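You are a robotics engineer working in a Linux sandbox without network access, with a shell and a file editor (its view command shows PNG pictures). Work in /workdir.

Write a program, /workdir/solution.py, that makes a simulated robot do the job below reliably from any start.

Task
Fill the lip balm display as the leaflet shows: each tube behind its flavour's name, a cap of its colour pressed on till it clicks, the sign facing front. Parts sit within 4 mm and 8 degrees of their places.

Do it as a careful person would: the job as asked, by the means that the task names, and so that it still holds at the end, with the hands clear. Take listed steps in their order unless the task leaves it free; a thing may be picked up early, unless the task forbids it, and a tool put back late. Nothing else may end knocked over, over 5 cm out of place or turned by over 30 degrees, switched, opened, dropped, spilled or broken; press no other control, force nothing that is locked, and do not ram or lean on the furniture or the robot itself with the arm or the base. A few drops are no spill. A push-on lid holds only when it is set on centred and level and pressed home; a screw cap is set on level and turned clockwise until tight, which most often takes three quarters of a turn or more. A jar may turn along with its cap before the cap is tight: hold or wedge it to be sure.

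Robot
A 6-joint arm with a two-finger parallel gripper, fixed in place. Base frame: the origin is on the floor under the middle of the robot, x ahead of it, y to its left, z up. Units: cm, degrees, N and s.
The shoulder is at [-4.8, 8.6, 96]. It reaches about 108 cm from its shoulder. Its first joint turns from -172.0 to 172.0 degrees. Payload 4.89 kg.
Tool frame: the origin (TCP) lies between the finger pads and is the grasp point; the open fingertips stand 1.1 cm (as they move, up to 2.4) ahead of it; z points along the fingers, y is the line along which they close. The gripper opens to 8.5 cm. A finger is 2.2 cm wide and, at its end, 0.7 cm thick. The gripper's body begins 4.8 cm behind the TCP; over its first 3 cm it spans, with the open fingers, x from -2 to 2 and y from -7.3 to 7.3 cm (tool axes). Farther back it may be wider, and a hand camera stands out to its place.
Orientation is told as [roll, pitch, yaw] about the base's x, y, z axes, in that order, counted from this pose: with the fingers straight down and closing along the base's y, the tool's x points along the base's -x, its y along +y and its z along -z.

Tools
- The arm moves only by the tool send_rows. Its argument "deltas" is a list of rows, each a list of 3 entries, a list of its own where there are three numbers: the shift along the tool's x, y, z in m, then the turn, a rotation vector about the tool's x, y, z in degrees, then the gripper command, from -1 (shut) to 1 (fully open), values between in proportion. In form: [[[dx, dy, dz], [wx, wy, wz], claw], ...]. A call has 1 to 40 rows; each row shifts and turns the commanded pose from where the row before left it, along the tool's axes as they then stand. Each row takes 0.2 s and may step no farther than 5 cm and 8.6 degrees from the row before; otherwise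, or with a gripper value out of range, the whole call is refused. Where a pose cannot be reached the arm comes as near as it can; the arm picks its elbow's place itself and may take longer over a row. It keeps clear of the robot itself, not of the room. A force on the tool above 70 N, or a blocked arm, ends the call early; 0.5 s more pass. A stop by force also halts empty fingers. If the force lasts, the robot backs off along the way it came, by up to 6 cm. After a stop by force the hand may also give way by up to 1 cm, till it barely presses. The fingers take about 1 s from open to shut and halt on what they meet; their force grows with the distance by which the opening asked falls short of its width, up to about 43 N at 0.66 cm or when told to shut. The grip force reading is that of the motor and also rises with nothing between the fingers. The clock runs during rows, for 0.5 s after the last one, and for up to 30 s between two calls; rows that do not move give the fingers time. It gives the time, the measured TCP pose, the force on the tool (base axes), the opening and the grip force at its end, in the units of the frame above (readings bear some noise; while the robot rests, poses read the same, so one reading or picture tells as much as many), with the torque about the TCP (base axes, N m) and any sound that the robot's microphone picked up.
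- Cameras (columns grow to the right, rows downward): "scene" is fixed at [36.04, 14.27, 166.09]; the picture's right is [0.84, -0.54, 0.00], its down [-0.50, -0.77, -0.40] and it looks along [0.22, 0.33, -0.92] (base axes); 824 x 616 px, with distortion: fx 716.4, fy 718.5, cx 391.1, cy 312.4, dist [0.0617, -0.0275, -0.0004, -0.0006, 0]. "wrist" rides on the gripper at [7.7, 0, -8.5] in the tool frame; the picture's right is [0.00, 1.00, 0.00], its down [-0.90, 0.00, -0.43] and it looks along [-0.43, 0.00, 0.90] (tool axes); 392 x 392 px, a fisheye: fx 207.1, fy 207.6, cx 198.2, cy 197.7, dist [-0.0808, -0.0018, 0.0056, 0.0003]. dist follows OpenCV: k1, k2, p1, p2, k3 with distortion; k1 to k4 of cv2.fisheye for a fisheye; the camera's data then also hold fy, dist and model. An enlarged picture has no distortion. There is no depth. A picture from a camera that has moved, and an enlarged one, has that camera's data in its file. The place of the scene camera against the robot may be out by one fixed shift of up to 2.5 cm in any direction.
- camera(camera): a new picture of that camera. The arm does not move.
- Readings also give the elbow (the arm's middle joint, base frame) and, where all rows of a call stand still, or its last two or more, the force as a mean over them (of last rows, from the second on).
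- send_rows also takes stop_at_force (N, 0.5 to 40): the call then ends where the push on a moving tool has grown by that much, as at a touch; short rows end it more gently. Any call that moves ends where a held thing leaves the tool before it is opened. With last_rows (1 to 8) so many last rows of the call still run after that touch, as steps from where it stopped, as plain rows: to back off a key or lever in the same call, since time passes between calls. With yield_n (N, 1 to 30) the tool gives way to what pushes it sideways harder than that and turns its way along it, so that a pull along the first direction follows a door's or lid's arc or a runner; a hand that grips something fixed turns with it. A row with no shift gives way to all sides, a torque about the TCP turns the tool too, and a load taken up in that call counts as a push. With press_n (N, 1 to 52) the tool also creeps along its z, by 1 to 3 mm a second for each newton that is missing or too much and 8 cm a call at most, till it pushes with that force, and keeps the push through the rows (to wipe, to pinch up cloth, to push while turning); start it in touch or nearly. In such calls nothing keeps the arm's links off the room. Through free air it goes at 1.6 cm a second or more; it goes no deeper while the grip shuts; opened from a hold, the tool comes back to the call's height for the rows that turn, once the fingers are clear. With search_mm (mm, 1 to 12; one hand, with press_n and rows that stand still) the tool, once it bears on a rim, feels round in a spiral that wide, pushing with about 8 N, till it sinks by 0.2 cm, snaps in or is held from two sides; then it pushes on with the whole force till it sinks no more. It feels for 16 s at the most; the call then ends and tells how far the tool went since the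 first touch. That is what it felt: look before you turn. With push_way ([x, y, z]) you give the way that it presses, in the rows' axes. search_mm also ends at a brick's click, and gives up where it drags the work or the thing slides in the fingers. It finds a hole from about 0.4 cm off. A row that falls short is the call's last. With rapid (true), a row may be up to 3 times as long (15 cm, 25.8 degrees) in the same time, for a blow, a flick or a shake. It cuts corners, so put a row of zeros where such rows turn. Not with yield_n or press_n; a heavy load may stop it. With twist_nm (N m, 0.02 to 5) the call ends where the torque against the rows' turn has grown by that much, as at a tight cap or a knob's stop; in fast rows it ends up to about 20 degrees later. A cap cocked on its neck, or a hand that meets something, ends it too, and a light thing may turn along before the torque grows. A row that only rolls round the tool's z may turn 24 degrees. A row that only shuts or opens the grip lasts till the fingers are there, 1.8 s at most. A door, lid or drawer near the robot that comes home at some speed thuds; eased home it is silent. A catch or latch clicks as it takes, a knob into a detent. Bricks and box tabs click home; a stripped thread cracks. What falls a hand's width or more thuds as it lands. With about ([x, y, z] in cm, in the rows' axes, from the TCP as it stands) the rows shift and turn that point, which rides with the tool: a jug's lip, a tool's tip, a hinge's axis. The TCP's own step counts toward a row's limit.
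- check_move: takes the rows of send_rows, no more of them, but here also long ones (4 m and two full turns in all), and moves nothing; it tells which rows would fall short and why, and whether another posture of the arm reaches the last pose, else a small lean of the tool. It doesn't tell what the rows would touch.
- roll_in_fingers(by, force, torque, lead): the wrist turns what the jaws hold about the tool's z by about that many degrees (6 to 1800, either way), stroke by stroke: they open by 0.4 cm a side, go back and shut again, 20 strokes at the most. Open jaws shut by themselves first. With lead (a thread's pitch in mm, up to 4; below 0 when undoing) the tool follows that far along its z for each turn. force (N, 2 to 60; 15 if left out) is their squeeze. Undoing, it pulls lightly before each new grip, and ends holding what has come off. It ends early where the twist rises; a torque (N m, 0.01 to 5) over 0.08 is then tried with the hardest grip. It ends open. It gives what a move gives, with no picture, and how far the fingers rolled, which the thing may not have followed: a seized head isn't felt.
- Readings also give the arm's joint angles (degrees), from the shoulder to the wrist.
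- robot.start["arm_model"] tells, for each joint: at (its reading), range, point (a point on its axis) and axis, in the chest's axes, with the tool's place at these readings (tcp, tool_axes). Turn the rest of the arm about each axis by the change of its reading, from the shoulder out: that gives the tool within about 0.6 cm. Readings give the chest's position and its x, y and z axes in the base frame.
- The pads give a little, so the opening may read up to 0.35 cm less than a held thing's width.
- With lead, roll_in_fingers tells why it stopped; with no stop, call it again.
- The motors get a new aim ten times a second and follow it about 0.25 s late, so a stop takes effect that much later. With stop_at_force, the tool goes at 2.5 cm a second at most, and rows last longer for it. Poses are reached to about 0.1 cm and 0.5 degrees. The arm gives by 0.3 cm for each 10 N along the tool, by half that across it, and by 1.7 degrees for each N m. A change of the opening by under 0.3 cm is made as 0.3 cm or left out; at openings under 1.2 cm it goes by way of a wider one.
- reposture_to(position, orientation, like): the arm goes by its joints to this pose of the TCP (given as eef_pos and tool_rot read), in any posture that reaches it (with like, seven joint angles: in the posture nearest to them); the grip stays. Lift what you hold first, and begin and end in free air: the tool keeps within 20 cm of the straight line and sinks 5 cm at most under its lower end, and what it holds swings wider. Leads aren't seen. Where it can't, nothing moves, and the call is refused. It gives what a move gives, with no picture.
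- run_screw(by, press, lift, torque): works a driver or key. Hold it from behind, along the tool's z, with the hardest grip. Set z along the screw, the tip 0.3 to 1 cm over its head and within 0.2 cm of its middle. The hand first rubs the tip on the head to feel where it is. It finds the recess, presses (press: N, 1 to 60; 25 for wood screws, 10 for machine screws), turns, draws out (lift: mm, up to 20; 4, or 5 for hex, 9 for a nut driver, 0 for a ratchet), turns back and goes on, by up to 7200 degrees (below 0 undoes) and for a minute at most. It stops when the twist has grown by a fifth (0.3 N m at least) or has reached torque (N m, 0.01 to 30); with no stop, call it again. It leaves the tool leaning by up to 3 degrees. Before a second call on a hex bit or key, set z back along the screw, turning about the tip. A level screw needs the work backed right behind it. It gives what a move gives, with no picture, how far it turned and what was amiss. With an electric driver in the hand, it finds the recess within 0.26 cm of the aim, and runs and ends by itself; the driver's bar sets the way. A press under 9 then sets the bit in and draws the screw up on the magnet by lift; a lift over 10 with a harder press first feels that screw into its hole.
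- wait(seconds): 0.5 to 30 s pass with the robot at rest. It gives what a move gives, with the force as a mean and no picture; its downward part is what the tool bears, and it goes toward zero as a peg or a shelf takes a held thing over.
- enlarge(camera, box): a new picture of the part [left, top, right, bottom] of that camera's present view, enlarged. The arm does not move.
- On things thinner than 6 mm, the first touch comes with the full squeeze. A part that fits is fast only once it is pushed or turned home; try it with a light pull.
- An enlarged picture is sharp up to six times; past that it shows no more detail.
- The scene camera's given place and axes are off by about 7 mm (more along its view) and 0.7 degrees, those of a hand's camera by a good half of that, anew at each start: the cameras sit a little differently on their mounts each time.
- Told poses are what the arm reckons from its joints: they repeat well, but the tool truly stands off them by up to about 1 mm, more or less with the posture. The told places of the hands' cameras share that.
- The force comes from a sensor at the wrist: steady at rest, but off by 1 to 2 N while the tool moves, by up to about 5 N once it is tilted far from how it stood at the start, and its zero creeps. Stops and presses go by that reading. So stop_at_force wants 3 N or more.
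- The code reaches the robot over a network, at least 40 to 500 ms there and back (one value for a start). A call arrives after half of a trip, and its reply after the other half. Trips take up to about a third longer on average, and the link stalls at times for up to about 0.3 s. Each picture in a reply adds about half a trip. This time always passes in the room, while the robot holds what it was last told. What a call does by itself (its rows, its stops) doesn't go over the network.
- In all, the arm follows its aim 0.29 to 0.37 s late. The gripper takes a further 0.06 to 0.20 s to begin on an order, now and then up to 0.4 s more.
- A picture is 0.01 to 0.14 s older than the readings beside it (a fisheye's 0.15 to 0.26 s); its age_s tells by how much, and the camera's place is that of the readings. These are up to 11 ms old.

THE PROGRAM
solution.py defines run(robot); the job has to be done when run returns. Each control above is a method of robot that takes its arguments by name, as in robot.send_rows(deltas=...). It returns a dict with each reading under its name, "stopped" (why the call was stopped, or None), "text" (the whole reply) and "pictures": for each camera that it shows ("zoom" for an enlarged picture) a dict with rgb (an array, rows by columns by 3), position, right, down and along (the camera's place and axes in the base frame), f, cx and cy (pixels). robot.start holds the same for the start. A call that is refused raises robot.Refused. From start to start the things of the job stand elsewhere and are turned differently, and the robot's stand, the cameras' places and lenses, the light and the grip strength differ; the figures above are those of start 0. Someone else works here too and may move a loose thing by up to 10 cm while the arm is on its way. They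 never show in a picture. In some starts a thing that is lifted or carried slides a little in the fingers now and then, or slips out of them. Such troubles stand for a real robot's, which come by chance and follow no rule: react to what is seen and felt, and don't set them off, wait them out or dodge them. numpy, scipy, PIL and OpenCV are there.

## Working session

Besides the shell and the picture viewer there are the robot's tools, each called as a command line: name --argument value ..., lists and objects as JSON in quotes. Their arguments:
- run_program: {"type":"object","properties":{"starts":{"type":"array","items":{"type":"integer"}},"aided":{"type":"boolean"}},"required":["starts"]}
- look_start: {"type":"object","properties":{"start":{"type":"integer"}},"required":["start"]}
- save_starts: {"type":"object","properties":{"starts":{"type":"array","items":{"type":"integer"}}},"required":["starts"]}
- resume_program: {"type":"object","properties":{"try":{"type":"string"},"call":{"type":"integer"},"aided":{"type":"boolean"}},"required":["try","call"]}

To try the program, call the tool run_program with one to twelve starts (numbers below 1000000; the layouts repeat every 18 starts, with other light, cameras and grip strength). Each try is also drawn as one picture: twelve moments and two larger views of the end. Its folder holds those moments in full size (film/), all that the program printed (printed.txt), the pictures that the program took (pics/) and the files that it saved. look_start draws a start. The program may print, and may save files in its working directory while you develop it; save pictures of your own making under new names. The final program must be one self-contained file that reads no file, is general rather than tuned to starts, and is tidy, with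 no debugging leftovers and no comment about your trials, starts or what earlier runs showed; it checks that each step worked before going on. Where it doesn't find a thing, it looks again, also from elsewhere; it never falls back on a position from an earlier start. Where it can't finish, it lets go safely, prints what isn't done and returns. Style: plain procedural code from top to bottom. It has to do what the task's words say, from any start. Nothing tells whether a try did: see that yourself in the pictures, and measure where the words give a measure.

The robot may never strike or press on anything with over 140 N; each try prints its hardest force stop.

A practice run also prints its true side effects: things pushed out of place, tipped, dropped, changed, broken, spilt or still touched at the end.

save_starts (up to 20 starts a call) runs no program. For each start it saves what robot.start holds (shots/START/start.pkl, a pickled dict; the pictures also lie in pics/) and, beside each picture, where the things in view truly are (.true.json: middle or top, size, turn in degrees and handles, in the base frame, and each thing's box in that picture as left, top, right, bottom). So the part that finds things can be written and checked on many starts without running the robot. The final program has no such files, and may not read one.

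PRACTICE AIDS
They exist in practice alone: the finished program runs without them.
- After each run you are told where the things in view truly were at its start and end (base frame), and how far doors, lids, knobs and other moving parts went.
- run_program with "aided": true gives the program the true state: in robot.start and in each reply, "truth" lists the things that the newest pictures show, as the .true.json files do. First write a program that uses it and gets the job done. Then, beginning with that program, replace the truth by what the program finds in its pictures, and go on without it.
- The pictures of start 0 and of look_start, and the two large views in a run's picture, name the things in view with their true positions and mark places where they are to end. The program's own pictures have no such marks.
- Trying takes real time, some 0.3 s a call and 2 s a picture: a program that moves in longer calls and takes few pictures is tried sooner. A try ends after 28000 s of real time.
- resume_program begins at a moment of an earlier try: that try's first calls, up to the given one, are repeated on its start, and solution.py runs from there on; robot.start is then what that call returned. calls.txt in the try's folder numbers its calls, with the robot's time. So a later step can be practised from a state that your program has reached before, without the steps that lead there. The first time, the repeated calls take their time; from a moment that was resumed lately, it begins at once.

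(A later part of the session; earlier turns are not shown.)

run_program --starts '[0,3,14,4]' --aided true

```text
start 0: the program ran to its end; ended at 387 s after 299 calls; force stops 0; side effects: none; picture: runs/007_start0/film.png
truly, at the start (base frame, cm): lip balm display middle [65.9, 40.5, 78.2], turned -64.0 degrees; mint lip balm middle [61.0, 61.4, 77.6], turned -81.0 degrees; mint lip balm middle [57.2, 56.1, 77.6], turned -31.0 degrees; mint lip balm middle [64.8, 66.7, 77.6], turned 19.0 degrees; rose lip balm middle [55.7, 65.2, 77.6], turned -81.0 degrees; rose lip balm middle [61.7, 56.9, 77.6], turned -31.0 degrees; rose lip balm middle [65.5, 62.2, 77.6], turned 19.0 degrees; honey lip balm middle [56.4, 60.7, 77.6], turned -81.0 degrees; honey lip balm middle [60.2, 66.0, 77.6], turned -31.0 degrees; honey lip balm middle [66.3, 57.6, 77.6], turned 19.0 degrees; display sign middle [74.5, 18.4, 78.0], turned -99.0 degrees; green cap middle [53.2, 15.7, 75.3], turned -102.0 degrees; green cap middle [59.0, 22.9, 75.3], turned -102.0 degrees; green cap middle [62.1, 18.0, 75.3], turned -102.0 degrees; pink cap middle [54.0, 19.7, 75.3], turned -102.0 degrees; pink cap middle [63.0, 22.0, 75.3], turned -102.0 degrees
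truly, at the end (base frame, cm): lip balm display middle [65.9, 40.5, 78.2], turned -64.0 degrees; mint lip balm middle [66.2, 46.2, 80.9], turned -80.0 degrees; mint lip balm middle [62.3, 44.3, 79.7], turned -30.0 degrees; mint lip balm middle [58.3, 42.3, 78.5], turned 0.0 degrees; rose lip balm middle [68.4, 41.8, 80.9], turned -80.0 degrees; rose lip balm middle [64.5, 39.8, 79.7], turned -30.0 degrees; rose lip balm middle [60.6, 37.9, 78.5], turned 19.0 degrees; honey lip balm middle [70.7, 37.3, 80.9], turned -73.0 degrees; honey lip balm middle [66.8, 35.3, 79.7], turned -30.0 degrees; honey lip balm middle [62.8, 33.5, 78.5], turned 19.0 degrees; display sign middle [71.8, 43.3, 84.4], turned -64.0 degrees; green cap middle [66.2, 46.2, 83.6], turned -97.0 degrees; green cap middle [62.3, 44.3, 82.4], turned -101.0 degrees; green cap middle [58.4, 42.4, 82.0], turned -93.0 degrees; pink cap middle [68.4, 41.8, 83.6], turned -101.0 degrees; pink cap middle [64.5, 39.8, 82.4], turned -102.0 degrees
 force on the tool changed by as much as was asked; the commanded pose now lies on the row's line, as far along as the tool got {'heard': 'snap', 'stopped in row 15': "the force on the tool changed by as much as was asked; the commanded pose now lies on the row's line, as far along as the tool got"} [64.39, 39.76, 84.26]
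    done [ 0.02 -0.07  4.2 ] 0
1 yellow cap
   none
2 mint lip balm
    lift in hand [-0.17 -0.04  2.44] tilt 0 open 1.52 t 299.2
    hover in hand [-0.17 -0.06  2.5 ] tilt 0 open 1.52 t 304.2
      ! stopped in row 11: the force on the tool changed by as much as was asked; the commanded pose now lies on the row's line, as far along as the tool got {'stopped in row 11': "the force on the tool changed by as much as was asked; the commanded pose now lies on the row's line, as far along as the tool got"} [58.19, 42.31, 80.98]
    touch 3.98
    done [ 0.05 -0.14  1.5 ] 0
2 rose lip balm
    lift in hand [-0.07 -0.01  2.64] tilt 0 open 1.52 t 322.4
    hover in hand [-0.06 -0.01  2.62] tilt 0 open 1.52 t 327.5
      ! stopped in row 11: the force on the tool changed by as much as was asked; the commanded pose now lies on the row's line, as far along as the tool got {'stopped in row 11': "the force on the tool changed by as much as was asked; the commanded pose now lies on the row's line, as far along as the tool got"} [60.55, 37.85, 81.16]
    touch 4.16
    done [ 0.01 -0.    1.5 ] 0
2 honey lip balm
    lift in hand [-0.01 -0.06  2.66] tilt 0 open 1.52 t 345.7
    hover in hand [-0.04  0.04  2.66] tilt 0 open 1.52 t 350.8
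      ! stopped in row 11: the force on the tool changed by as much as was asked; the commanded pose now lies on the row's line, as far along as the tool got {'stopped in row 11': "the force on the tool changed by as much as was asked; the commanded pose now lies on the row's line, as far along as the tool got"} [62.78, 33.42, 81.21]
    touch 4.21
    done [-0.07  0.05  1.5 ] 0
2 green cap
    lift in hand [-0.11 -0.01  2.01] tilt 0 open 1.6 t 368.7
    hover in hand [-0.08 -0.05  2.01] tilt 0 open 1.6 t 373.1
      ! stopped in row 5: the force on the tool changed by as much as was asked; the commanded pose now lies on the row's line, as far along as the tool got {'stopped in row 5': "the force on the tool changed by as much as was asked; the commanded pose now lies on the row's line, as far along as the tool got"} [58.4, 42.47, 84.53]
    touch 7.53
    done [ 0.   -0.01  5.  ] 10
2 pink cap
   none
2 yellow cap
   none

start 3: the program ran to its end; ended at 432 s after 299 calls; force stops 0; side effects: none; picture: runs/007_start3/film.png
truly, at the start (base frame, cm): lip balm display middle [62.3, 34.6, 78.2], turned 174.0 degrees; mint lip balm middle [43.2, 48.2, 77.6], turned -89.0 degrees; mint lip balm middle [38.7, 43.5, 77.6], turned -39.0 degrees; mint lip balm middle [47.7, 52.9, 77.6], turned 11.0 degrees; rose lip balm middle [38.5, 52.7, 77.6], turned -89.0 degrees; rose lip balm middle [43.3, 43.6, 77.6], turned -39.0 degrees; rose lip balm middle [47.8, 48.3, 77.6], turned 11.0 degrees; honey lip balm middle [38.6, 48.1, 77.6], turned -89.0 degrees; honey lip balm middle [43.1, 52.8, 77.6], turned -39.0 degrees; honey lip balm middle [47.9, 43.7, 77.6], turned 11.0 degrees; display sign middle [64.8, 13.5, 78.0], turned -113.0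 degrees; green cap middle [39.2, 12.2, 75.3], turned -103.0 degrees; green cap middle [45.0, 19.3, 75.3], turned -103.0 degrees; green cap middle [48.1, 14.4, 75.3], turned -103.0 degrees; pink cap middle [40.1, 16.2, 75.3], turned -103.0 degrees; pink cap middle [49.1, 18.4, 75.3], turned -103.0 degrees
truly, at the end (base frame, cm): lip balm display middle [62.3, 34.6, 78.2], turned 174.0 degrees; mint lip balm middle [66.9, 31.3, 80.9], turned -154.0 degrees; mint lip balm middle [67.4, 35.7, 79.7], turned -119.0 degrees; mint lip balm middle [67.9, 40.0, 78.5], turned -44.0 degrees; rose lip balm middle [62.0, 31.7, 80.9], turned -155.0 degrees; rose lip balm middle [62.4, 36.1, 79.7], turned -113.0 degrees; rose lip balm middle [62.9, 40.5, 78.5], turned -46.0 degrees; honey lip balm middle [57.0, 32.2, 80.9], turned -155.0 degrees; honey lip balm middle [57.4, 36.6, 79.7], turned -116.0 degrees; honey lip balm middle [57.9, 41.0, 78.5], turned -55.0 degrees; display sign middle [61.6, 28.1, 84.4], turned 174.0 degrees; green cap middle [66.7, 30.9, 84.5], turned -170.0 degrees; green cap middle [67.4, 35.7, 82.5], turned -167.0 degrees; green cap middle [67.9, 40.0, 81.2], turned -164.0 degrees; pink cap middle [62.0, 31.7, 83.6], turned -165.0 degrees; pink cap middle [62.4, 36.1, 82.4], turned -164.0 degrees
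s line, as far along as the tool got {'stopped in row 9': "the force on the tool changed by as much as was asked; the commanded pose now lies on the row's line, as far along as the tool got"} [62.48, 36.11, 84.62]
    touch 6.42
      ! None {'heard': 'snap'} [62.56, 36.15, 84.12]
    done [ 0.06 -0.    4.2 ] 0
1 yellow cap
   none
2 mint lip balm
    lift in hand [0.01 0.   2.59] tilt 0 open 1.52 t 333.9
    hover in hand [ 0.03 -0.02  2.67] tilt 1 open 1.52 t 339.4
      ! stopped in row 5: the force on the tool changed by as much as was asked; the commanded pose now lies on the row's line, as far along as the tool got {'stopped in row 5': "the force on the tool changed by as much as was asked; the commanded pose now lies on the row's line, as far along as the tool got"} [67.92, 39.91, 82.94]
    touch 5.94
    done [ 0.09 -0.05  1.5 ] 0
2 rose lip balm
    lift in hand [ 0.   -0.07  2.52] tilt 0 open 1.52 t 359.2
    hover in hand [-0.02 -0.02  2.58] tilt 0 open 1.52 t 364.6
      ! stopped in row 5: the force on the tool changed by as much as was asked; the commanded pose now lies on the row's line, as far along as the tool got {'stopped in row 5': "the force on the tool changed by as much as was asked; the commanded pose now lies on the row's line, as far along as the tool got"} [62.91, 40.49, 82.83]
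    touch 5.83
    done [ 0.02 -0.03  1.5 ] 0
2 honey lip balm
    lift in hand [0.08 0.03 2.77] tilt 0 open 1.52 t 384.0
    hover in hand [-0.03 -0.04  2.72] tilt 0 open 1.52 t 389.4
      ! stopped in row 10: the force on the tool changed by as much as was asked; the commanded pose now lies on the row's line, as far along as the tool got {'stopped in row 10': "the force on the tool changed by as much as was asked; the commanded pose now lies on the row's line, as far along as the tool got"} [57.92, 41.0, 81.25]
    touch 4.25
    done [ 0.04 -0.01  1.5 ] 0
2 green cap
    lift in hand [0.05 0.04 2.09] tilt 0 open 1.52 t 410.3
    hover in hand [ 0.01 -0.02  2.02] tilt 1 open 1.52 t 415.5
      ! stopped in row 9: the force on the tool changed by as much as was asked; the commanded pose now lies on the row's line, as far along as the tool got {'stopped in row 9': "the force on the tool changed by as much as was asked; the commanded pose now lies on the row's line, as far along as the tool got"} [67.93, 39.99, 83.34]
    touch 6.34
      ! None {'heard': 'snap'} [68.03, 40.03, 82.94]
    done [-0.   -0.06  4.2 ] 0
2 pink cap
   none
2 yellow cap
   none

start 14: the program ran to its end; ended at 516 s after 318 calls; force stops 1, the hardest at 79 N; side effects: none; picture: runs/007_start14/film.png
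truly, at the start (base frame, cm): lip balm display middle [76.9, 34.7, 78.2], turned 78.0 degrees; mint lip balm middle [59.9, 54.9, 77.6], turned -111.0 degrees; mint lip balm middle [54.0, 52.2, 77.6], turned -61.0 degrees; mint lip balm middle [65.8, 57.6, 77.6], turned -11.0 degrees; rose lip balm middle [57.2, 60.8, 77.6], turned -111.0 degrees; rose lip balm middle [58.3, 50.6, 77.6], turned -61.0 degrees; rose lip balm middle [64.2, 53.3, 77.6], turned -11.0 degrees; honey lip balm middle [55.6, 56.5, 77.6], turned -111.0 degrees; honey lip balm middle [61.5, 59.2, 77.6], turned -61.0 degrees; honey lip balm middle [62.6, 49.0, 77.6], turned -11.0 degrees; display sign middle [80.1, 15.4, 78.0], turned -109.0 degrees; green cap middle [55.2, 9.9, 75.3], turned -85.0 degrees; green cap middle [58.6, 18.4, 75.3], turned -85.0 degrees; green cap middle [63.1, 14.7, 75.3], turned -85.0 degrees; pink cap middle [54.8, 14.0, 75.3], turned -85.0 degrees; pink cap middle [62.7, 18.8, 75.3], turned -85.0 degrees
truly, at the end (base frame, cm): lip balm display middle [76.9, 34.7, 78.2], turned 78.0 degrees; mint lip balm middle [60.0, 53.9, 77.6], turned -108.0 degrees; mint lip balm middle [77.3, 29.5, 79.7], turned 13.0 degrees; mint lip balm middle [81.6, 28.6, 78.5], turned 61.0 degrees; rose lip balm middle [74.1, 35.3, 80.9], turned -27.0 degrees; rose lip balm middle [78.4, 34.4, 79.7], turned 24.0 degrees; rose lip balm middle [82.6, 33.5, 78.5], turned 61.0 degrees; honey lip balm middle [75.1, 40.2, 80.9], turned -30.0 degrees; honey lip balm middle [79.3, 39.3, 79.7], turned 20.0 degrees; honey lip balm middle [83.7, 38.3, 78.5], turned 70.0 degrees; display sign middle [80.1, 15.4, 78.0], turned -109.0 degrees; green cap middle [72.8, 30.3, 80.3], turned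 20.0 degrees; green cap middle [77.3, 29.5, 82.4], turned -5.0 degrees; green cap middle [81.6, 28.6, 81.2], turned -6.0 degrees; pink cap middle [74.1, 35.3, 83.6], turned 11.0 degrees; pink cap middle [78.2, 34.5, 83.3], turned 2.0 degrees
nded pose now lies on the row's line, as far along as the tool got"} [83.64, 38.37, 81.38]
    touch 4.38
      ! None {'mean force': [0.21, 0.36, 0.87], 'stops so far': '1, the hardest at 79 N'} [83.68, 38.41, 81.38]
      ! None {'stops so far': '1, the hardest at 79 N'} [83.69, 38.39, 86.9]
    done [-0.06 -0.    1.5 ] 0
      ! None {'stops so far': '1, the hardest at 79 N'} [83.65, 38.31, 93.04]
2 green cap
      ! None {'stops so far': '1, the hardest at 79 N'} [63.17, 14.6, 91.94]
      ! None {'stops so far': '1, the hardest at 79 N'} [63.17, 14.66, 81.46]
      ! None {'stops so far': '1, the hardest at 79 N'} [63.19, 14.65, 77.22]
      ! None {'mean force': [0.35, 0.58, 0.74], 'stops so far': '1, the hardest at 79 N'} [63.19, 14.65, 77.23]
      ! None {'stops so far': '1, the hardest at 79 N'} [63.22, 14.57, 92.93]
    lift in hand [-0.03  0.03  1.93] tilt 0 open 1.6 t 492.0
      ! None {'stops so far': '1, the hardest at 79 N'} [81.63, 28.56, 92.95]
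      ! None {'stops so far': '1, the hardest at 79 N'} [81.67, 28.54, 85.17]
    hover in hand [0.02 0.04 1.97] tilt 1 open 1.6 t 497.6
      ! None {'mean force': [0.52, 0.35, 0.67], 'stops so far': '1, the hardest at 79 N'} [81.66, 28.53, 85.19]
      ! stopped in row 9: the force on the tool changed by as much as was asked; the commanded pose now lies on the row's line, as far along as the tool got {'stops so far': '1, the hardest at 79 N', 'stopped in row 9': "the force on the tool changed by as much as was asked; the commanded pose now lies on the row's line, as far along as the tool got"} [81.63, 28.54, 83.25]
    touch 6.25
      ! stopped in row 15: the force on the tool changed by as much as was asked; the commanded pose now lies on the row's line, as far along as the tool got {'heard': 'snap', 'stops so far': '1, the hardest at 79 N', 'stopped in row 15': "the force on the tool changed by as much as was asked; the commanded pose now lies on the row's line, as far along as the tool got"} [81.8, 28.57, 83.1]
      ! None {'stops so far': '1, the hardest at 79 N'} [81.7, 28.55, 83.06]
      ! None {'mean force': [0.44, 0.31, 1.3], 'stops so far': '1, the hardest at 79 N'} [81.74, 28.54, 83.0]
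      ! None {'stops so far': '1, the hardest at 79 N'} [81.72, 28.57, 88.51]
    done [0.01 0.03 4.2 ] 0
      ! None {'stops so far': '1, the hardest at 79 N'} [81.76, 28.54, 92.85]
2 pink cap
   none
2 yellow cap
   none
      ! None {'stops so far': '1, the hardest at 79 N'} [76.95, 34.7, 103.92]

start 4: the program ran to its end; ended at 323 s after 268 calls; force stops 5, the hardest at 76 N; side effects: none; picture: runs/007_start4/film.png
truly, at the start (base frame, cm): lip balm display middle [76.1, 49.5, 78.2], turned -83.0 degrees; mint lip balm middle [67.3, 67.5, 77.6], turned -92.0 degrees; mint lip balm middle [62.6, 63.1, 77.6], turned -42.0 degrees; mint lip balm middle [72.1, 72.0, 77.6], turned 8.0 degrees; rose lip balm middle [62.9, 72.3, 77.6], turned -92.0 degrees; rose lip balm middle [67.2, 62.9, 77.6], turned -42.0 degrees; rose lip balm middle [71.9, 67.4, 77.6], turned 8.0 degrees; honey lip balm middle [62.7, 67.7, 77.6], turned -92.0 degrees; honey lip balm middle [67.5, 72.1, 77.6], turned -42.0 degrees; honey lip balm middle [71.8, 62.8, 77.6], turned 8.0 degrees; display sign middle [77.9, 30.4, 78.0], turned -106.0 degrees; green cap middle [54.6, 24.9, 75.3], turned -82.0 degrees; green cap middle [57.6, 33.7, 75.3], turned -82.0 degrees; green cap middle [62.2, 30.1, 75.3], turned -82.0 degrees; pink cap middle [54.0, 29.0, 75.3], turned -82.0 degrees; pink cap middle [61.7, 34.2, 75.3], turned -82.0 degrees
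truly, at the end (base frame, cm): lip balm display middle [76.1, 49.5, 78.2], turned -83.0 degrees; mint lip balm middle [67.9, 68.2, 77.6], turned -87.0 degrees; mint lip balm middle [74.0, 54.4, 79.7], turned -44.0 degrees; mint lip balm middle [72.8, 72.5, 77.6], turned 1.0 degrees; rose lip balm middle [63.6, 73.1, 77.6], turned -92.0 degrees; rose lip balm middle [74.6, 49.3, 79.7], turned -50.0 degrees; rose lip balm middle [72.5, 67.9, 77.6], turned 44.0 degrees; honey lip balm middle [63.3, 68.5, 77.6], turned -94.0 degrees; honey lip balm middle [68.2, 72.8, 77.6], turned -36.0 degrees; honey lip balm middle [70.1, 49.0, 78.6], turned -146.0 degrees; display sign middle [77.9, 30.4, 78.0], turned -106.0 degrees; green cap middle [55.1, 24.9, 75.3], turned -84.0 degrees; green cap middle [58.1, 34.3, 75.3], turned -82.0 degrees; green cap middle [69.9, 53.8, 77.9], turned -79.0 degrees; pink cap middle [79.0, 49.8, 78.7], turned -85.0 degrees; pink cap middle [74.6, 49.3, 82.4], turned -89.0 degrees
measured one'} [62.53, 30.49, 77.02]
    MOVED green cap [62.2 30.1 75.3] {'name': 'green cap', 'centre': [63.4, 30.7, 75.3], 'size': [1.6, 1.6, 1.8], 'yaw': -66.0, 'tilt': 0, 'foot_top_z': [74.4, 76.2]} 290.0
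      ! None {'stops so far': '5, the hardest at 76 N'} [62.21, 30.09, 98.06]
       [('lip balm display', [76.1, 49.5, 78.2], -83.0), ('mint lip balm', [67.9, 68.2, 77.6], -87.0), ('mint lip balm', [74.0, 54.4, 79.7], -44.0), ('mint lip balm', [72.8, 72.5, 77.6], 1.0), ('rose lip balm', [63.6, 73.1, 77.6], -92.0), ('rose lip balm', [74.6, 49.3, 79.7], -50.0), ('rose lip balm', [72.5, 67.9, 77.6], 44.0), ('honey lip balm', [63.3, 68.5, 77.6], -94.0), ('honey lip balm', [68.2, 72.8, 77.6], -36.0), ('honey lip balm', [70.1, 49.0, 78.6], -146.0), ('display sign', [77.9, 30.4, 78.0], -106.0), ('green cap', [55.1, 24.9, 75.3], -84.0), ('green cap', [58.1, 34.3, 75.3], -82.0), ('green cap', [63.4, 30.9, 75.3], -66.0), ('pink cap', [74.6, 49.3, 82.4], -89.0), ('pink cap', [63.4, 25.8, 75.3], -84.0)]
      ! None {'stops so far': '5, the hardest at 76 N'} [63.35, 30.93, 92.01]
      ! None {'stops so far': '5, the hardest at 76 N'} [63.43, 30.93, 81.59]
      ! None {'stops so far': '5, the hardest at 76 N'} [63.39, 30.93, 77.37]
      ! None {'mean force': [-0.03, -0.53, -0.11], 'stops so far': '5, the hardest at 76 N'} [63.39, 30.93, 77.37]
      ! None {'stops so far': '5, the hardest at 76 N'} [63.38, 30.9, 93.01]
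    lift in hand [-0.02 -0.02  2.01] tilt 0 open 1.52 t 302.1
      ! None {'stops so far': '5, the hardest at 76 N'} [69.46, 53.78, 93.1]
      ! None {'stops so far': '5, the hardest at 76 N'} [69.55, 53.8, 85.36]
    hover in hand [-0.05 -0.02  2.06] tilt 0 open 1.52 t 306.4
      ! None {'mean force': [-0.08, -0.32, -0.38], 'stops so far': '5, the hardest at 76 N'} [69.54, 53.79, 85.37]
      ! None {'stops so far': '5, the hardest at 76 N'} [69.54, 53.8, 81.33]
    touch 4.33
      ! None {'stops so far': '5, the hardest at 76 N'} [69.48, 53.79, 80.32]
      ! None {'stops so far': '5, the hardest at 76 N'} [69.4, 53.8, 80.31]
      ! None {'mean force': [-0.03, -0.31, -0.53], 'stops so far': '5, the hardest at 76 N'} [69.4, 53.8, 80.31]
      ! None {'stops so far': '5, the hardest at 76 N'} [69.34, 53.76, 85.83]
    done [-0.02  0.27  0.9 ] 63
      ! None {'stops so far': '5, the hardest at 76 N'} [69.33, 53.79, 93.05]
2 pink cap
   none
2 yellow cap
   none
      ! None {'stops so far': '5, the hardest at 76 N'} [75.95, 49.38, 104.03]
```

```bash
cd /workdir; for s in 0 3 14 4; do echo == $s; python3 - <<E
import re
out=[];
for l in open('runs/007_start$s/printed.txt'):
    l=l.rstrip()
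    if '!' in l and ('force on the tool changed' in l or '! None' in l) and 'heard' not in l: continue
    if '!' in l and 'heard' in l and ('force on the tool changed' in l or '! None' in l): l=' H:'+re.search(r"'heard': '([^']*)'",l).group(1)
    l=re.sub(r"'size': \[[^]]*\], ","",l); l=re.sub(r'\s+',' ',l).replace('in hand ','').replace('tilt ','T').replace('open ','o')
    l=re.sub(r' t \d+\.\d','',l)
    if re.match(r'\d ',l): out.append('\n'+l.replace(' lip balm',''))
    else: out.append(l[:230])
print(''.join(out))
E
done
```

```text
== 0
{'name': 'lip balm display', 'centre': [65.9, 40.5, 78.2], 'yaw': -64.0, 'tilt': 0, 'foot_top_z': [74.0, 82.5]} {'name': 'lip balm display', 'centre': [65.9, 40.5, 78.2], 'yaw': -64.0, 'tilt': 0, 'foot_top_z': [74.0, 82.5]} lift [0.03 0.04 3.39] T0 o0.6 hover [0.01 0.07 3.39] T0 o0.6sign [71.89, 43.39, 87.82]{'name': 'display sign', 'centre': [71.8, 43.3, 84.4], 'yaw': -64.0, 'tilt': 0, 'foot_top_z': [80.9, 87.9]}
0 mint lift [ 0.09 -0.05 2.71] T1 o1.48 hover [0.09 0.03 2.68] T0 o1.48 touch 4.17 done [-0.04 0. 1.5 ] 0
0 rose lift [ 0.09 -0.08 2.74] T0 o1.48 hover [ 0.12 -0.03 2.74] T0 o1.48 touch 4.24 done [ 0.02 -0.13 1.5 ] 0
0 honey lift [-0.06 -0.07 2.68] T0 o1.48 hover [-0.07 -0.03 2.72] T0 o1.48 touch 5.96 done [-0.02 0.01 1.5 ] 0
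0 green cap lift [0.01 0. 2.1 ] T0 o1.6 hover [0.06 0.02 2.06] T0 o1.55 touch 6.38 H:snap done [ 0.01 -0.13 4.2 ] 0
0 pink cap lift [-0.15 -0. 2.23] T0 o1.6 hover [-0.17 -0.01 2.17] T0 o1.6 touch 6.49 H:snap done [-0.07 -0.08 4.2 ] 0
0 yellow cap none
1 mint lift [-0.17 0.01 2.53] T0 o1.52 hover [-0.2 -0.03 2.63] T0 o1.52 touch 4.11 done [-0.08 -0.03 1.5 ] 0
1 rose lift [-0.15 -0.01 2.62] T0 o1.52 hover [-0.16 0.03 2.6 ] T0 o1.52 touch 4.16 done [ 0.02 -0.07 1.5 ] 0
1 honey lift [-0.02 0.03 2.68] T0 o1.52 hover [-0.05 -0. 2.69] T0 o1.52 touch 4.19 done [0.07 0.03 1.5 ] 0
1 green cap lift [-0.01 -0.02 1.99] T1 o1.6 hover [-0. 0.05 2. ] T1 o1.6 touch 6.33 H:snap done [ 0.01 -0.07 4.2 ] 0
1 pink cap lift [-0.2 0.03 1.9 ] T0 o1.6 hover [-0.18 -0.02 1.9 ] T0 o1.6 touch 6.22 H:snap done [ 0.02 -0.07 4.2 ] 0
1 yellow cap none
2 mint lift [-0.17 -0.04 2.44] T0 o1.52 hover [-0.17 -0.06 2.5 ] T0 o1.52 touch 3.98 done [ 0.05 -0.14 1.5 ] 0
2 rose lift [-0.07 -0.01 2.64] T0 o1.52 hover [-0.06 -0.01 2.62] T0 o1.52 touch 4.16 done [ 0.01 -0. 1.5 ] 0
2 honey lift [-0.01 -0.06 2.66] T0 o1.52 hover [-0.04 0.04 2.66] T0 o1.52 touch 4.21 done [-0.07 0.05 1.5 ] 0
2 green cap lift [-0.11 -0.01 2.01] T0 o1.6 hover [-0.08 -0.05 2.01] T0 o1.6 touch 7.53 done [ 0. -0.01 5. ] 10
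2 pink cap none
2 yellow cap none
== 3
{'name': 'lip balm display', 'centre': [62.3, 34.6, 78.2], 'yaw': 174.0, 'tilt': 0, 'foot_top_z': [74.0, 82.5]} {'name': 'lip balm display', 'centre': [62.3, 34.6, 78.2], 'yaw': 174.0, 'tilt': 0, 'foot_top_z': [74.0, 82.5]} lift [-0. 0.04 3.49] T0 o0.6 hover [ 0.07 -0.01 3.5 ] T0 o0.6sign [61.65, 28.07, 87.85]{'name': 'display sign', 'centre': [61.6, 28.1, 84.4], 'yaw': 174.0, 'tilt': 0, 'foot_top_z': [80.9, 87.9]}
0 mint lift [-0.02 0.01 2.7 ] T0 o1.52 hover [-0.09 -0.03 2.69] T0 o1.52 touch 4.25 done [0.07 0. 1.5 ] 0
0 rose lift [0.05 0.02 2.74] T0 o1.52 hover [-0.01 -0.05 2.75] T0 o1.52 touch 4.25 done [0.09 0.03 1.5 ] 0
0 honey lift [-0.05 -0.01 2.68] T1 o1.56 hover [-0.11 -0.05 2.69] T1 o1.56 touch 4.22 done [0.02 0.04 1.5 ] 0
0 green cap lift [-0.08 -0.03 2.08] T0 o1.52 hover [-0.04 -0.1 1.81] T1 o1.52 touch 7.42 done [0.14 0.31 5.1 ] 25
0 pink cap lift [-0.06 -0.02 2.04] T0 o1.52 hover [-0.13 -0.05 1.9 ] T0 o1.52 touch 6.17 H:snap done [-0. 0.02 4.2 ] 0
0 yellow cap none
1 mint lift [0.04 0. 2.62] T1 o1.52 hover [-0.01 -0.09 2.63] T1 o1.48 touch 6.01 done [ 0.04 -0.13 1.5 ] 0
1 rose lift [-0.06 0. 2.69] T0 o1.52 hover [-0.02 -0.06 2.66] T0 o1.52 touch 6.03 done [ 0.06 -0. 1.5 ] 0
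1 honey lift [0.06 0. 2.62] T0 o1.52 hover [ 0.03 -0.07 2.6 ] T1 o1.52 touch 5.95 done [0.08 0.02 1.5 ] 0
1 green cap lift [ 0.01 -0.05 1.97] T0 o1.52 hover [ 0.05 -0.11 1.98] T0 o1.52 touch 7.49 done [ 0.04 -0.13 4.3 ] 0
1 pink cap lift [-0.09 0.05 2.05] T0 o1.52 hover [-0.1 -0.05 2.05] T0 o1.52 touch 6.42 H:snap done [ 0.06 -0. 4.2 ] 0
1 yellow cap none
2 mint lift [0.01 0. 2.59] T0 o1.52 hover [ 0.03 -0.02 2.67] T1 o1.52 touch 5.94 done [ 0.09 -0.05 1.5 ] 0
2 rose lift [ 0. -0.07 2.52] T0 o1.52 hover [-0.02 -0.02 2.58] T0 o1.52 touch 5.83 done [ 0.02 -0.03 1.5 ] 0
2 honey lift [0.08 0.03 2.77] T0 o1.52 hover [-0.03 -0.04 2.72] T0 o1.52 touch 4.25 done [ 0.04 -0.01 1.5 ] 0
2 green cap lift [0.05 0.04 2.09] T0 o1.52 hover [ 0.01 -0.02 2.02] T1 o1.52 touch 6.34 H:snap done [-0. -0.06 4.2 ] 0
2 pink cap none
2 yellow cap none
== 14
{'name': 'lip balm display', 'centre': [76.9, 34.7, 78.2], 'yaw': 78.0, 'tilt': 0, 'foot_top_z': [74.0, 82.5]} {'name': 'lip balm display', 'centre': [76.9, 34.7, 78.2], 'yaw': 78.0, 'tilt': 0, 'foot_top_z': [74.0, 82.5]} lift [ 4.12 14.36 15.98] T0 o0.0
0 mint lift [8.06 6.48 7.32] T0 o0.0 LOST [([59.9, 54.9, 77.6], 0), ([54.0, 52.2, 77.6], 0), ([65.8, 57.6, 77.6], 0)]
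0 rose ! stopped in row 4: the force on the tool passed its limit at 79 N (the readings are from after the stop); the commanded pose is now the measured one {'stops so far': '1, the hardest at 79 N', 'stopped in row 4': 'the force on th lift [1.06 0.06 2.29] T1 o1.48 hover [ 1.07 -0.03 2.35] T1 o1.48 touch 5.51 done [-0.02 0.06 1.5 ] 0
0 honey MOVED honey lip balm [55.6 56.5 77.6] {'name': 'honey lip balm', 'centre': [55.7, 55.4, 77.6], 'yaw': -108.0, 'tilt': 0, 'foot_top_z': [74.5, 80.7]} 97.5 [('lip balm display', [76.9, 34.7, 78.2], 78.0), ('mint lip balm', [60.1, 54.0, 77.6], -108.0), ('mint lip balm', [54.3, 51.0, 77.6], -58.0), ('mint lip balm', [65.9, 56.9, 77.6], -8.0), ('rose lip balm', [74.0, 35.3, 80.9], -27. lift [ 0.04 -0.03 2.68] T0 o1.51 hover [0. 0.02 2.64] T0 o1.51 touch 4.18 done [0.01 0. 1.5 ] 0
0 green cap lift [0.1 0.03 1.98] T0 o1.6 hover [0.12 0.01 1.89] T0 o1.51 touch 4.13 done [-0.16 0.2 0.9 ] 39
0 pink cap lift [0.08 0.05 1.9 ] T0 o1.6 hover [ 0. -0.04 1.81] T1 o1.51 touch 6.17 H:snap done [ 0. -0.04 4.2 ] 0
0 yellow cap none
1 mint MOVED mint lip balm [54. 52.2 77.6] {'name': 'mint lip balm', 'centre': [54.3, 51.0, 77.6], 'yaw': -58.0, 'tilt': 0, 'foot_top_z': [74.5, 80.7]} 203.0 [('lip balm display', [76.9, 34.7, 78.2], 78.0), ('mint lip balm', [60.1, 54.0, 77.6], -108.0), ('mint lip balm', [54.3, 51.0, 77.6], -58.0), ('mint lip balm', [65.9, 56.9, 77.6], -8.0), ('rose lip balm', [74.1, 35.3, 80.9], -27. lift [-0.14 0.04 2.54] T1 o1.51 hover [-0.07 -0.05 2.6 ] T1 o1.51 touch 6.01 done [-0. 0.03 1.5 ] 0
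1 rose MOVED rose lip balm [58.3 50.6 77.6] {'name': 'rose lip balm', 'centre': [58.6, 49.6, 77.6], 'yaw': -58.0, 'tilt': 0, 'foot_top_z': [74.5, 80.7]} 237.3 [('lip balm display', [76.9, 34.7, 78.2], 78.0), ('mint lip balm', [60.1, 54.0, 77.6], -108.0), ('mint lip balm', [77.3, 29.5, 79.7], 11.0), ('mint lip balm', [65.9, 56.9, 77.6], -8.0), ('rose lip balm', [74.1, 35.3, 80.9], -27.0 lift [ 0.1 -0.02 2.78] T1 o1.51 hover [ 0.04 -0.03 2.83] T1 o1.51 touch 4.34 done [ 0.02 -0.03 1.5 ] 0
1 honey MOVED honey lip balm [61.5 59.2 77.6] {'name': 'honey lip balm', 'centre': [61.5, 58.3, 77.6], 'yaw': -58.0, 'tilt': 0, 'foot_top_z': [74.5, 80.7]} 272.7 [('lip balm display', [76.9, 34.7, 78.2], 78.0), ('mint lip balm', [60.1, 54.0, 77.6], -108.0), ('mint lip balm', [77.3, 29.5, 79.7], 11.0), ('mint lip balm', [65.9, 56.9, 77.6], -8.0), ('rose lip balm', [74.1, 35.3, 80.9], -27.0 lift [-0.11 0.01 2.77] T1 o1.57 hover [-0.06 0.02 2.71] T1 o1.57 touch 4.27 done [-0. 0.11 1.5 ] 0
1 green cap lift [0.03 0.05 2.15] T0 o1.6 hover [-0.04 -0.02 2.21] T1 o1.6 touch 6.51 H:snap done [-0. 0.03 4.2 ] 0
1 pink cap lift [-0.11 0.01 2.11] T0 o1.6 hover [-0.02 0.01 2.03] T1 o1.6 touch 7.62 done [0.07 0.19 5.1 ] 15
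1 yellow cap none
2 mint MOVED mint lip balm [65.8 57.6 77.6] {'name': 'mint lip balm', 'centre': [65.8, 56.9, 77.6], 'yaw': -8.0, 'tilt': 0, 'foot_top_z': [74.5, 80.7]} 376.3 [('lip balm display', [76.9, 34.7, 78.2], 78.0), ('mint lip balm', [60.0, 54.0, 77.6], -108.0), ('mint lip balm', [77.3, 29.5, 79.7], 13.0), ('mint lip balm', [65.8, 56.9, 77.6], -8.0), ('rose lip balm', [74.1, 35.3, 80.9], -27.0 lift [-0. 0.02 2.62] T1 o1.51 hover [ 0.02 -0.06 2.64] T1 o1.48 touch 4.2 done [0.01 0.03 1.5 ] 0
2 rose MOVED rose lip balm [64.2 53.3 77.6] {'name': 'rose lip balm', 'centre': [64.4, 52.5, 77.6], 'yaw': -8.0, 'tilt': 0, 'foot_top_z': [74.5, 80.7]} 412.4 [('lip balm display', [76.9, 34.7, 78.2], 78.0), ('mint lip balm', [60.0, 54.0, 77.6], -108.0), ('mint lip balm', [77.3, 29.5, 79.7], 13.0), ('mint lip balm', [81.6, 28.6, 78.5], 60.0), ('rose lip balm', [74.1, 35.3, 80.9], -27.0 lift [-0.03 0.02 2.62] T1 o1.51 hover [-0.03 0.01 2.62] T1 o1.51 touch 4.87 done [0.01 0.08 1.5 ] 0
2 honey MOVED honey lip balm [62.6 49. 77.6] {'name': 'honey lip balm', 'centre': [63.0, 48.2, 77.6], 'yaw': -8.0, 'tilt': 0, 'foot_top_z': [74.5, 80.7]} 448.1 [('lip balm display', [76.9, 34.7, 78.2], 78.0), ('mint lip balm', [60.0, 53.9, 77.6], -108.0), ('mint lip balm', [77.3, 29.5, 79.7], 13.0), ('mint lip balm', [81.6, 28.6, 78.5], 60.0), ('rose lip balm', [74.1, 35.3, 80.9], -27.0 lift [0.13 0.05 2.87] T0 o1.51 hover [0.14 0.02 2.88] T0 o1.51 touch 4.38 done [-0.06 -0. 1.5 ] 0
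2 green cap lift [-0.03 0.03 1.93] T0 o1.6 hover [0.02 0.04 1.97] T1 o1.6 touch 6.25 H:snap done [0.01 0.03 4.2 ] 0
2 pink cap none
2 yellow cap none
== 4
{'name': 'lip balm display', 'centre': [76.1, 49.5, 78.2], 'yaw': -83.0, 'tilt': 0, 'foot_top_z': [74.0, 82.5]} {'name': 'lip balm display', 'centre': [76.1, 49.5, 78.2], 'yaw': -83.0, 'tilt': 0, 'foot_top_z': [74.0, 82.5]} lift [ -8.71 -29.55 11.67] T0 o0.0
0 mint lift [11.84 10.55 18.5 ] T0 o0.0 LOST [([67.1, 67.1, 77.6], 0), ([62.2, 62.9, 77.6], 0), ([72.0, 71.5, 77.6], 0)]
0 rose lift [11.25 8.63 19.14] T0 o1.56 H:thud LOST [([63.4, 71.6, 77.6], 0), ([67.4, 62.1, 77.6], 0), ([72.3, 66.4, 77.6], 0)]
0 honey MOVED honey lip balm [62.7 67.7 77.6] {'name': 'honey lip balm', 'centre': [63.1, 67.0, 77.6], 'yaw': -94.0, 'tilt': 0, 'foot_top_z': [74.5, 80.7]} 66.7 [('lip balm display', [76.1, 49.5, 78.2], -83.0), ('mint lip balm', [67.7, 66.7, 77.6], -94.0), ('mint lip balm', [62.8, 62.4, 77.6], -44.0), ('mint lip balm', [72.5, 71.0, 77.6], 6.0), ('rose lip balm', [63.4, 71.6, 77.6], -94.0 lift [ 3.59 1.13 16.7 ] T179 o0.0 LOST [([63.1, 67.0, 77.6], 0), ([67.9, 71.3, 77.6], 0), ([70.3, 48.8, 78.5], 179)]
0 green cap ! stopped in row 1: the held thing left the tool; the commanded pose is now the measured one {'mean force': [-12.49, -17.35, 47.2], 'stopped in row 1': 'the held thing left the tool; the commanded pose is now the measured one'} [ lift [-7.61 2.77 17.61] T0 o0.0 LOST [([54.6, 24.9, 75.3], 0), ([57.6, 33.7, 75.3], 0), ([62.2, 30.1, 75.3], 0)]
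0 pink cap lift [-0.01 -0.04 1.96] T0 o1.6 hover [-0.02 -0.02 1.98] T0 o1.6 touch 4.22 done [ 0.06 0.01 -0.7 ] 0
0 yellow cap none
1 mint MOVED mint lip balm [62.6 63.1 77.6] {'name': 'mint lip balm', 'centre': [62.8, 62.4, 77.6], 'yaw': -44.0, 'tilt': 0, 'foot_top_z': [74.5, 80.7]} 126.5 [('lip balm display', [76.1, 49.5, 78.2], -83.0), ('mint lip balm', [67.7, 66.7, 77.6], -94.0), ('mint lip balm', [62.8, 62.4, 77.6], -44.0), ('mint lip balm', [72.5, 71.0, 77.6], 6.0), ('rose lip balm', [63.4, 71.6, 77.6], -94.0 lift [-0.12 -0.05 2.83] T2 o1.52 hover [-0.04 -0.02 2.87] T1 o1.52 touch 4.34 done [ 0.08 -0.01 1.5 ] 0
1 rose MOVED rose lip balm [67.2 62.9 77.6] {'name': 'rose lip balm', 'centre': [67.4, 62.1, 77.6], 'yaw': -43.0, 'tilt': 0, 'foot_top_z': [74.5, 80.7]} 153.1 [('lip balm display', [76.1, 49.5, 78.2], -83.0), ('mint lip balm', [67.7, 66.7, 77.6], -94.0), ('mint lip balm', [74.0, 54.2, 79.7], -43.0), ('mint lip balm', [72.5, 71.0, 77.6], 6.0), ('rose lip balm', [63.4, 71.6, 77.6], -94.0 lift [0.04 0.05 2.68] T1 o1.52 hover [-0.01 -0.06 2.69] T1 o1.52 touch 4.19 done [ 0. -0.11 1.5 ] 0
1 honey MOVED honey lip balm [67.5 72.1 77.6] {'name': 'honey lip balm', 'centre': [67.9, 71.3, 77.6], 'yaw': -44.0, 'tilt': 0, 'foot_top_z': [74.5, 80.7]} 180.4 [('lip balm display', [76.1, 49.5, 78.2], -83.0), ('mint lip balm', [67.7, 66.7, 77.6], -94.0), ('mint lip balm', [74.0, 54.2, 79.7], -43.0), ('mint lip balm', [72.5, 71.0, 77.6], 6.0), ('rose lip balm', [63.4, 71.6, 77.6], -94.0 ! stopped in row 4: the force on the tool passed its limit at 70 N (the readings are from after the stop); the commanded pose is now the measured one {'stops so far': '1, the hardest at 70 N', 'stopped in row 4': 'the force on th lift [ 0.67 5.96 13.2 ] T0 o0.0 LOST [([62.9, 67.0, 77.6], 0), ([67.8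, 71.3, 77.6], 0), ([70.3, 48.8, 78.5], 180)]
1 green cap ! stopped in row 5: the force on the tool passed its limit at 70 N (the readings are from after the stop); the commanded pose is now the measured one {'stops so far': '2, the hardest at 70 N', 'stopped in row 5': 'the force on th ! stopped in row 4: the held thing left the tool; the commanded pose is now the measured one {'stops so far': '2, the hardest at 70 N', 'stopped in row 4': 'the held thing left the tool; the commanded pose is now the measured one lift [0.07 1.5 7.78] T0 o0.0 LOST [([54.5, 25.7, 75.3], 0), ([57.4, 35.1, 75.3], 0), ([62.2, 30.9, 75.3], 0)]
1 pink cap MOVED pink cap [61.7 34.2 75.3] {'name': 'pink cap', 'centre': [61.6, 35.0, 75.3], 'yaw': -82.0, 'tilt': 0, 'foot_top_z': [74.4, 76.2]} 208.1 [('lip balm display', [76.1, 49.5, 78.2], -83.0), ('mint lip balm', [67.6, 66.8, 77.6], -85.0), ('mint lip balm', [74.0, 54.2, 79.7], -43.0), ('mint lip balm', [72.4, 71.0, 77.6], 6.0), ('rose lip balm', [63.2, 71.7, 77.6], -94.0 lift [-0.04 0. 2.02] T0 o1.6 hover [-0.04 -0.08 2.01] T0 o1.6 touch 6.41 H:snap done [ 0.02 -0.01 4.2 ] 0
1 yellow cap none
2 mint MOVED mint lip balm [72.1 72. 77.6] {'name': 'mint lip balm', 'centre': [72.4, 71.0, 77.6], 'yaw': 6.0, 'tilt': 0, 'foot_top_z': [74.5, 80.7]} 240.0 [('lip balm display', [76.1, 49.5, 78.2], -83.0), ('mint lip balm', [67.6, 66.8, 77.6], -85.0), ('mint lip balm', [74.0, 54.2, 79.7], -43.0), ('mint lip balm', [72.4, 71.0, 77.6], 6.0), ('rose lip balm', [63.2, 71.7, 77.6], -94.0 ! stopped in row 4: the force on the tool passed its limit at 76 N (the readings are from after the stop); the commanded pose is now the measured one {'stops so far': '3, the hardest at 76 N', 'stopped in row 4': 'the force on th lift [ 0.5 -1.81 16.52] T0 o0.0 LOST [([67.6, 66.8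, 77.6], 0), ([74.0, 54.3, 79.7], 0), ([72.4, 71.0, 77.6], 0)]
2 rose MOVED rose lip balm [71.9 67.4 77.6] {'name': 'rose lip balm', 'centre': [72.1, 66.5, 77.6], 'yaw': 6.0, 'tilt': 0, 'foot_top_z': [74.5, 80.7]} 255.9 [('lip balm display', [76.1, 49.5, 78.2], -84.0), ('mint lip balm', [67.6, 66.8, 77.6], -85.0), ('mint lip balm', [74.0, 54.3, 79.7], -44.0), ('mint lip balm', [72.4, 71.0, 77.6], 6.0), ('rose lip balm', [63.2, 71.7, 77.6], -94.0 ! stopped in row 2: the force on the tool passed its limit at 70 N (the readings are from after the stop); the commanded pose is now the measured one {'mean force': [-10.2, -6.5, 58.28], 'stops so far': '4, the hardest at 76 N',  lift [-0.38 -9.81 16.12] T0 o0.0 LOST [([63.3, 71.7, 77.6], 0), ([74.6, 49.3, 79.7], 0), ([72.2, 66.5, 77.6], 0)]
2 honey MOVED honey lip balm [71.8 62.8 77.6] {'name': 'honey lip balm', 'centre': [67.9, 71.4, 77.6], 'yaw': -44.0, 'tilt': 0, 'foot_top_z': [74.5, 80.7]} 272.9 [('lip balm display', [76.1, 49.5, 78.2], -83.0), ('mint lip balm', [67.7, 66.8, 77.6], -85.0), ('mint lip balm', [74.0, 54.4, 79.7], -44.0), ('mint lip balm', [72.5, 71.1, 77.6], 6.0), ('rose lip balm', [63.3, 71.7, 77.6], -93.0 ! stopped in row 4: the held thing left the tool; the commanded pose is now the measured one {'mean force': [-4.4, -6.44, 53.56], 'stops so far': '4, the hardest at 76 N', 'stopped in row 4': 'the held thing left the tool; the co lift [ 7.27 4.73 10.35] T0 o0.0 LOST [([63.3, 68.5, 77.6], 0), ([68.2, 72.8, 77.6], 0), ([70.1, 49.0, 78.6], 172)]
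2 green cap ! stopped in row 5: the force on the tool passed its limit at 70 N (the readings are from after the stop); the commanded pose is now the measured one {'stops so far': '5, the hardest at 76 N', 'stopped in row 5': 'the force on th MOVED green cap [62.2 30.1 75.3] {'name': 'green cap', 'centre': [63.4, 30.7, 75.3], 'yaw': -66.0, 'tilt': 0, 'foot_top_z': [74.4, 76.2]} 290.0 [('lip balm display', [76.1, 49.5, 78.2], -83.0), ('mint lip balm', [67.9, 68.2, 77.6], -87.0), ('mint lip balm', [74.0, 54.4, 79.7], -44.0), ('mint lip balm', [72.8, 72.5, 77.6], 1.0), ('rose lip balm', [63.6, 73.1, 77.6], -92.0 lift [-0.02 -0.02 2.01] T0 o1.52 hover [-0.05 -0.02 2.06] T0 o1.52 touch 4.33 done [-0.02 0.27 0.9 ] 63
2 pink cap none
2 yellow cap none
```

```bash
cd /workdir; cat > tmp/chk.py <<'E'
import pickle,numpy as np,sys
from scipy.spatial.transform import Rotation as Rot
np.set_printoptions(suppress=True,linewidth=200)
for st in (14,4):
    sh=pickle.load(open(f'runs/007_start{st}/shots.pkl','rb'))
    for s in sh[4:13]:
        r=s['r']; print(st,s['tag'],r['eef_pos'],r['tool_rot'],r['joint angles'],r['stopped'])
for st in (0,3,14):
    sh=pickle.load(open(f'runs/007_start{st}/shots.pkl','rb'))
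    D=[]
    for s in sh:
        p=s['pic'];r=s['r']
        if p['rgb'].shape[1]!=392: continue
        M=np.array([p['right'],p['down'],p['along']]).T
        R=Rot.from_euler('xyz',r['tool_rot'],degrees=True).as_matrix()@np.diag([-1.,1,-1])
        C=np.array([[0,1,0],[-.9026,0,-.4305],[-.4305,0,.9026]]).T
        Rc=M@C.T
        D.append(np.r_[p['position']-Rc@[7.68,0,-8.41]-r['eef_pos'],Rot.from_matrix(Rc@R.T).as_rotvec(degrees=True),r['time_s']])
    D=np.array(D); print(st,D.mean(0).round(3),D.std(0).round(3)); print(D[20:44:2].round(2))
E
python3 tmp/chk.py
```

```text
14 overz [61.98, 37.97, 111.98] [0.0, 0.0, 0.0] [22.7, 23.8, 0.0, 64.3, 88.1, 90.0, 22.7] None
14 disp [76.92, 34.65, 101.99] [0.0, 0.0, 0.0] [16.3, 42.3, 0.0, 49.5, 91.8, 90.0, 16.3] None
14 disp [76.91, 34.68, 102.02] [0.1, 0.0, 90.2] [16.3, 42.3, 0.0, 49.4, 91.6, 90.0, -73.9] None
14 disp [76.88, 34.7, 102.04] [-0.1, -0.1, -90.1] [16.3, 42.3, 0.0, 49.4, 91.6, 90.1, 106.5] None
14 disp [81.2, 34.64, 100.52] [0.3, 14.2, -23.3] [12.9, 66.7, 0.0, 3.8, 59.0, 81.4, 35.3] None
14 disp [68.41, 40.17, 99.14] [0.4, -25.5, -23.5] [28.7, 30.4, 0.0, 81.3, 128.3, 109.6, 49.2] None
14 pick2 [72.04, 17.56, 87.04] [5.3, 1.9, -132.6] [4.5, 32.1, 0.0, 91.6, 128.6, 92.6, 137.0] None
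14 pick5 [72.04, 17.56, 87.04] [5.3, 1.9, -132.6] [4.5, 32.1, 0.0, 91.6, 128.6, 92.6, 137.0] None
14 lift [65.37, 22.69, 92.44] [5.3, 1.9, -132.6] [9.9, 22.7, 0.0, 97.0, 124.5, 93.0, 142.5] None
4 overz [61.93, 38.03, 111.93] [0.0, 0.0, 0.0] [22.8, 23.8, 0.0, 64.4, 88.1, 90.0, 22.7] None
4 disp [76.01, 49.58, 101.96] [0.0, 0.0, 0.0] [26.3, 59.0, 0.0, 18.9, 77.8, 90.0, 26.3] None
4 disp [76.02, 49.57, 101.99] [0.1, -0.1, 89.9] [26.3, 59.1, 0.0, 18.6, 77.6, 89.9, -63.6] None
4 disp [76.02, 49.54, 101.99] [-0.1, -0.1, -89.9] [26.3, 59.1, 0.0, 18.6, 77.6, 90.1, 116.2] None
4 disp [78.12, 49.43, 101.16] [0.4, 7.6, -56.5] [23.5, 68.4, 0.0, 1.3, 68.7, 82.4, 79.9] None
4 disp [73.93, 55.45, 99.45] [0.7, -13.7, -56.7] [34.2, 69.6, 0.0, 2.5, 72.6, 103.8, 90.7] None
4 pick2 [62.78, 38.0, 85.05] [6.0, 1.1, 17.9] [20.3, 34.6, 0.0, 88.9, 122.7, 84.0, 2.4] None
4 pick5 [62.78, 38.0, 85.05] [6.0, 1.1, 17.9] [20.3, 34.6, 0.0, 88.9, 122.7, 84.0, 2.4] None
4 lift [61.25, 54.62, 92.87] [6.0, 1.2, 17.9] [32.8, 41.6, 0.0, 64.5, 106.6, 83.9, 15.0] None
0 [ -0.032   0.069  -0.005   0.006   0.027  -0.053 184.536] [  0.013   0.015   0.015   0.028   0.028   0.018 115.921]
[[ -0.02   0.08  -0.02   0.02   0.02  -0.06  61.5 ]
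 [ -0.02   0.07   0.     0.    -0.01  -0.06  72.9 ]
 [ -0.02   0.06   0.01  -0.02  -0.02  -0.08  79.2 ]
 [ -0.04   0.08  -0.01  -0.03   0.04  -0.08  83.9 ]
 [ -0.02   0.05  -0.03   0.02   0.07  -0.03  95.2 ]
 [ -0.05   0.06  -0.01   0.03   0.06  -0.04 101.7 ]
 [ -0.01   0.07  -0.02   0.04   0.03  -0.05 106.6 ]
 [ -0.05   0.06  -0.01   0.01   0.04  -0.05 117.1 ]
 [ -0.02   0.08  -0.02   0.01  -0.    -0.06 123.6 ]
 [ -0.02   0.05  -0.01   0.    -0.01  -0.05 128.5 ]
 [ -0.04   0.05  -0.     0.02   0.03  -0.04 145.1 ]
 [ -0.04   0.06  -0.02  -0.01   0.04  -0.03 151.5 ]]
3 [  0.064   0.038   0.009  -0.033  -0.073  -0.071 205.773] [  0.016   0.015   0.016   0.035   0.031   0.027 129.135]
[[  0.04   0.05   0.03   0.01  -0.09  -0.12  67.5 ]
 [  0.07   0.05   0.01   0.02  -0.07  -0.1   80.6 ]
 [  0.05   0.06  -0.02   0.03  -0.09  -0.12  87.7 ]
 [  0.09   0.05  -0.03  -0.03  -0.04  -0.05  93.5 ]
 [  0.05   0.04   0.02  -0.08  -0.1   -0.09 106.8 ]
 [  0.05   0.02   0.02  -0.08  -0.1   -0.1  113.9 ]
 [  0.07   0.06  -0.     0.    -0.1   -0.04 119.2 ]
 [  0.09   0.05   0.02   0.    -0.06  -0.1  132.6 ]
 [  0.06   0.02  -0.01  -0.04  -0.13  -0.1  139.6 ]
 [  0.07   0.06   0.02  -0.02  -0.07  -0.02 144.9 ]
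 [  0.08   0.03   0.01  -0.04  -0.12  -0.06 162.5 ]
 [  0.03   0.05  -0.01  -0.03  -0.09  -0.07 169.5 ]]
14 [ -0.016   0.072  -0.006  -0.019   0.03    0.038 249.596] [  0.018   0.016   0.023   0.029   0.068   0.034 153.281]
[[  0.     0.05   0.02  -0.04  -0.03  -0.01  83.3 ]
 [ -0.01   0.06  -0.01  -0.03   0.06   0.08  90.9 ]
 [ -0.05   0.08  -0.    -0.01   0.03   0.1   99.9 ]
 [ -0.03   0.08  -0.01  -0.     0.03   0.1  103.7 ]
 [ -0.04   0.09   0.01  -0.03  -0.01   0.01 117.7 ]
 [  0.     0.04   0.01  -0.04   0.01   0.01 126.3 ]
 [ -0.02   0.06  -0.01   0.01  -0.02  -0.01 133.1 ]
 [ -0.01   0.09   0.01   0.01   0.06   0.06 146.7 ]
 [ -0.01   0.06   0.01   0.     0.     0.07 161.8 ]
 [  0.     0.08   0.    -0.02  -0.     0.02 168.8 ]
 [  0.03   0.06  -0.01   0.     0.03   0.01 182.3 ]
 [ -0.03   0.05  -0.04   0.03   0.1    0.01 196.3 ]]
```

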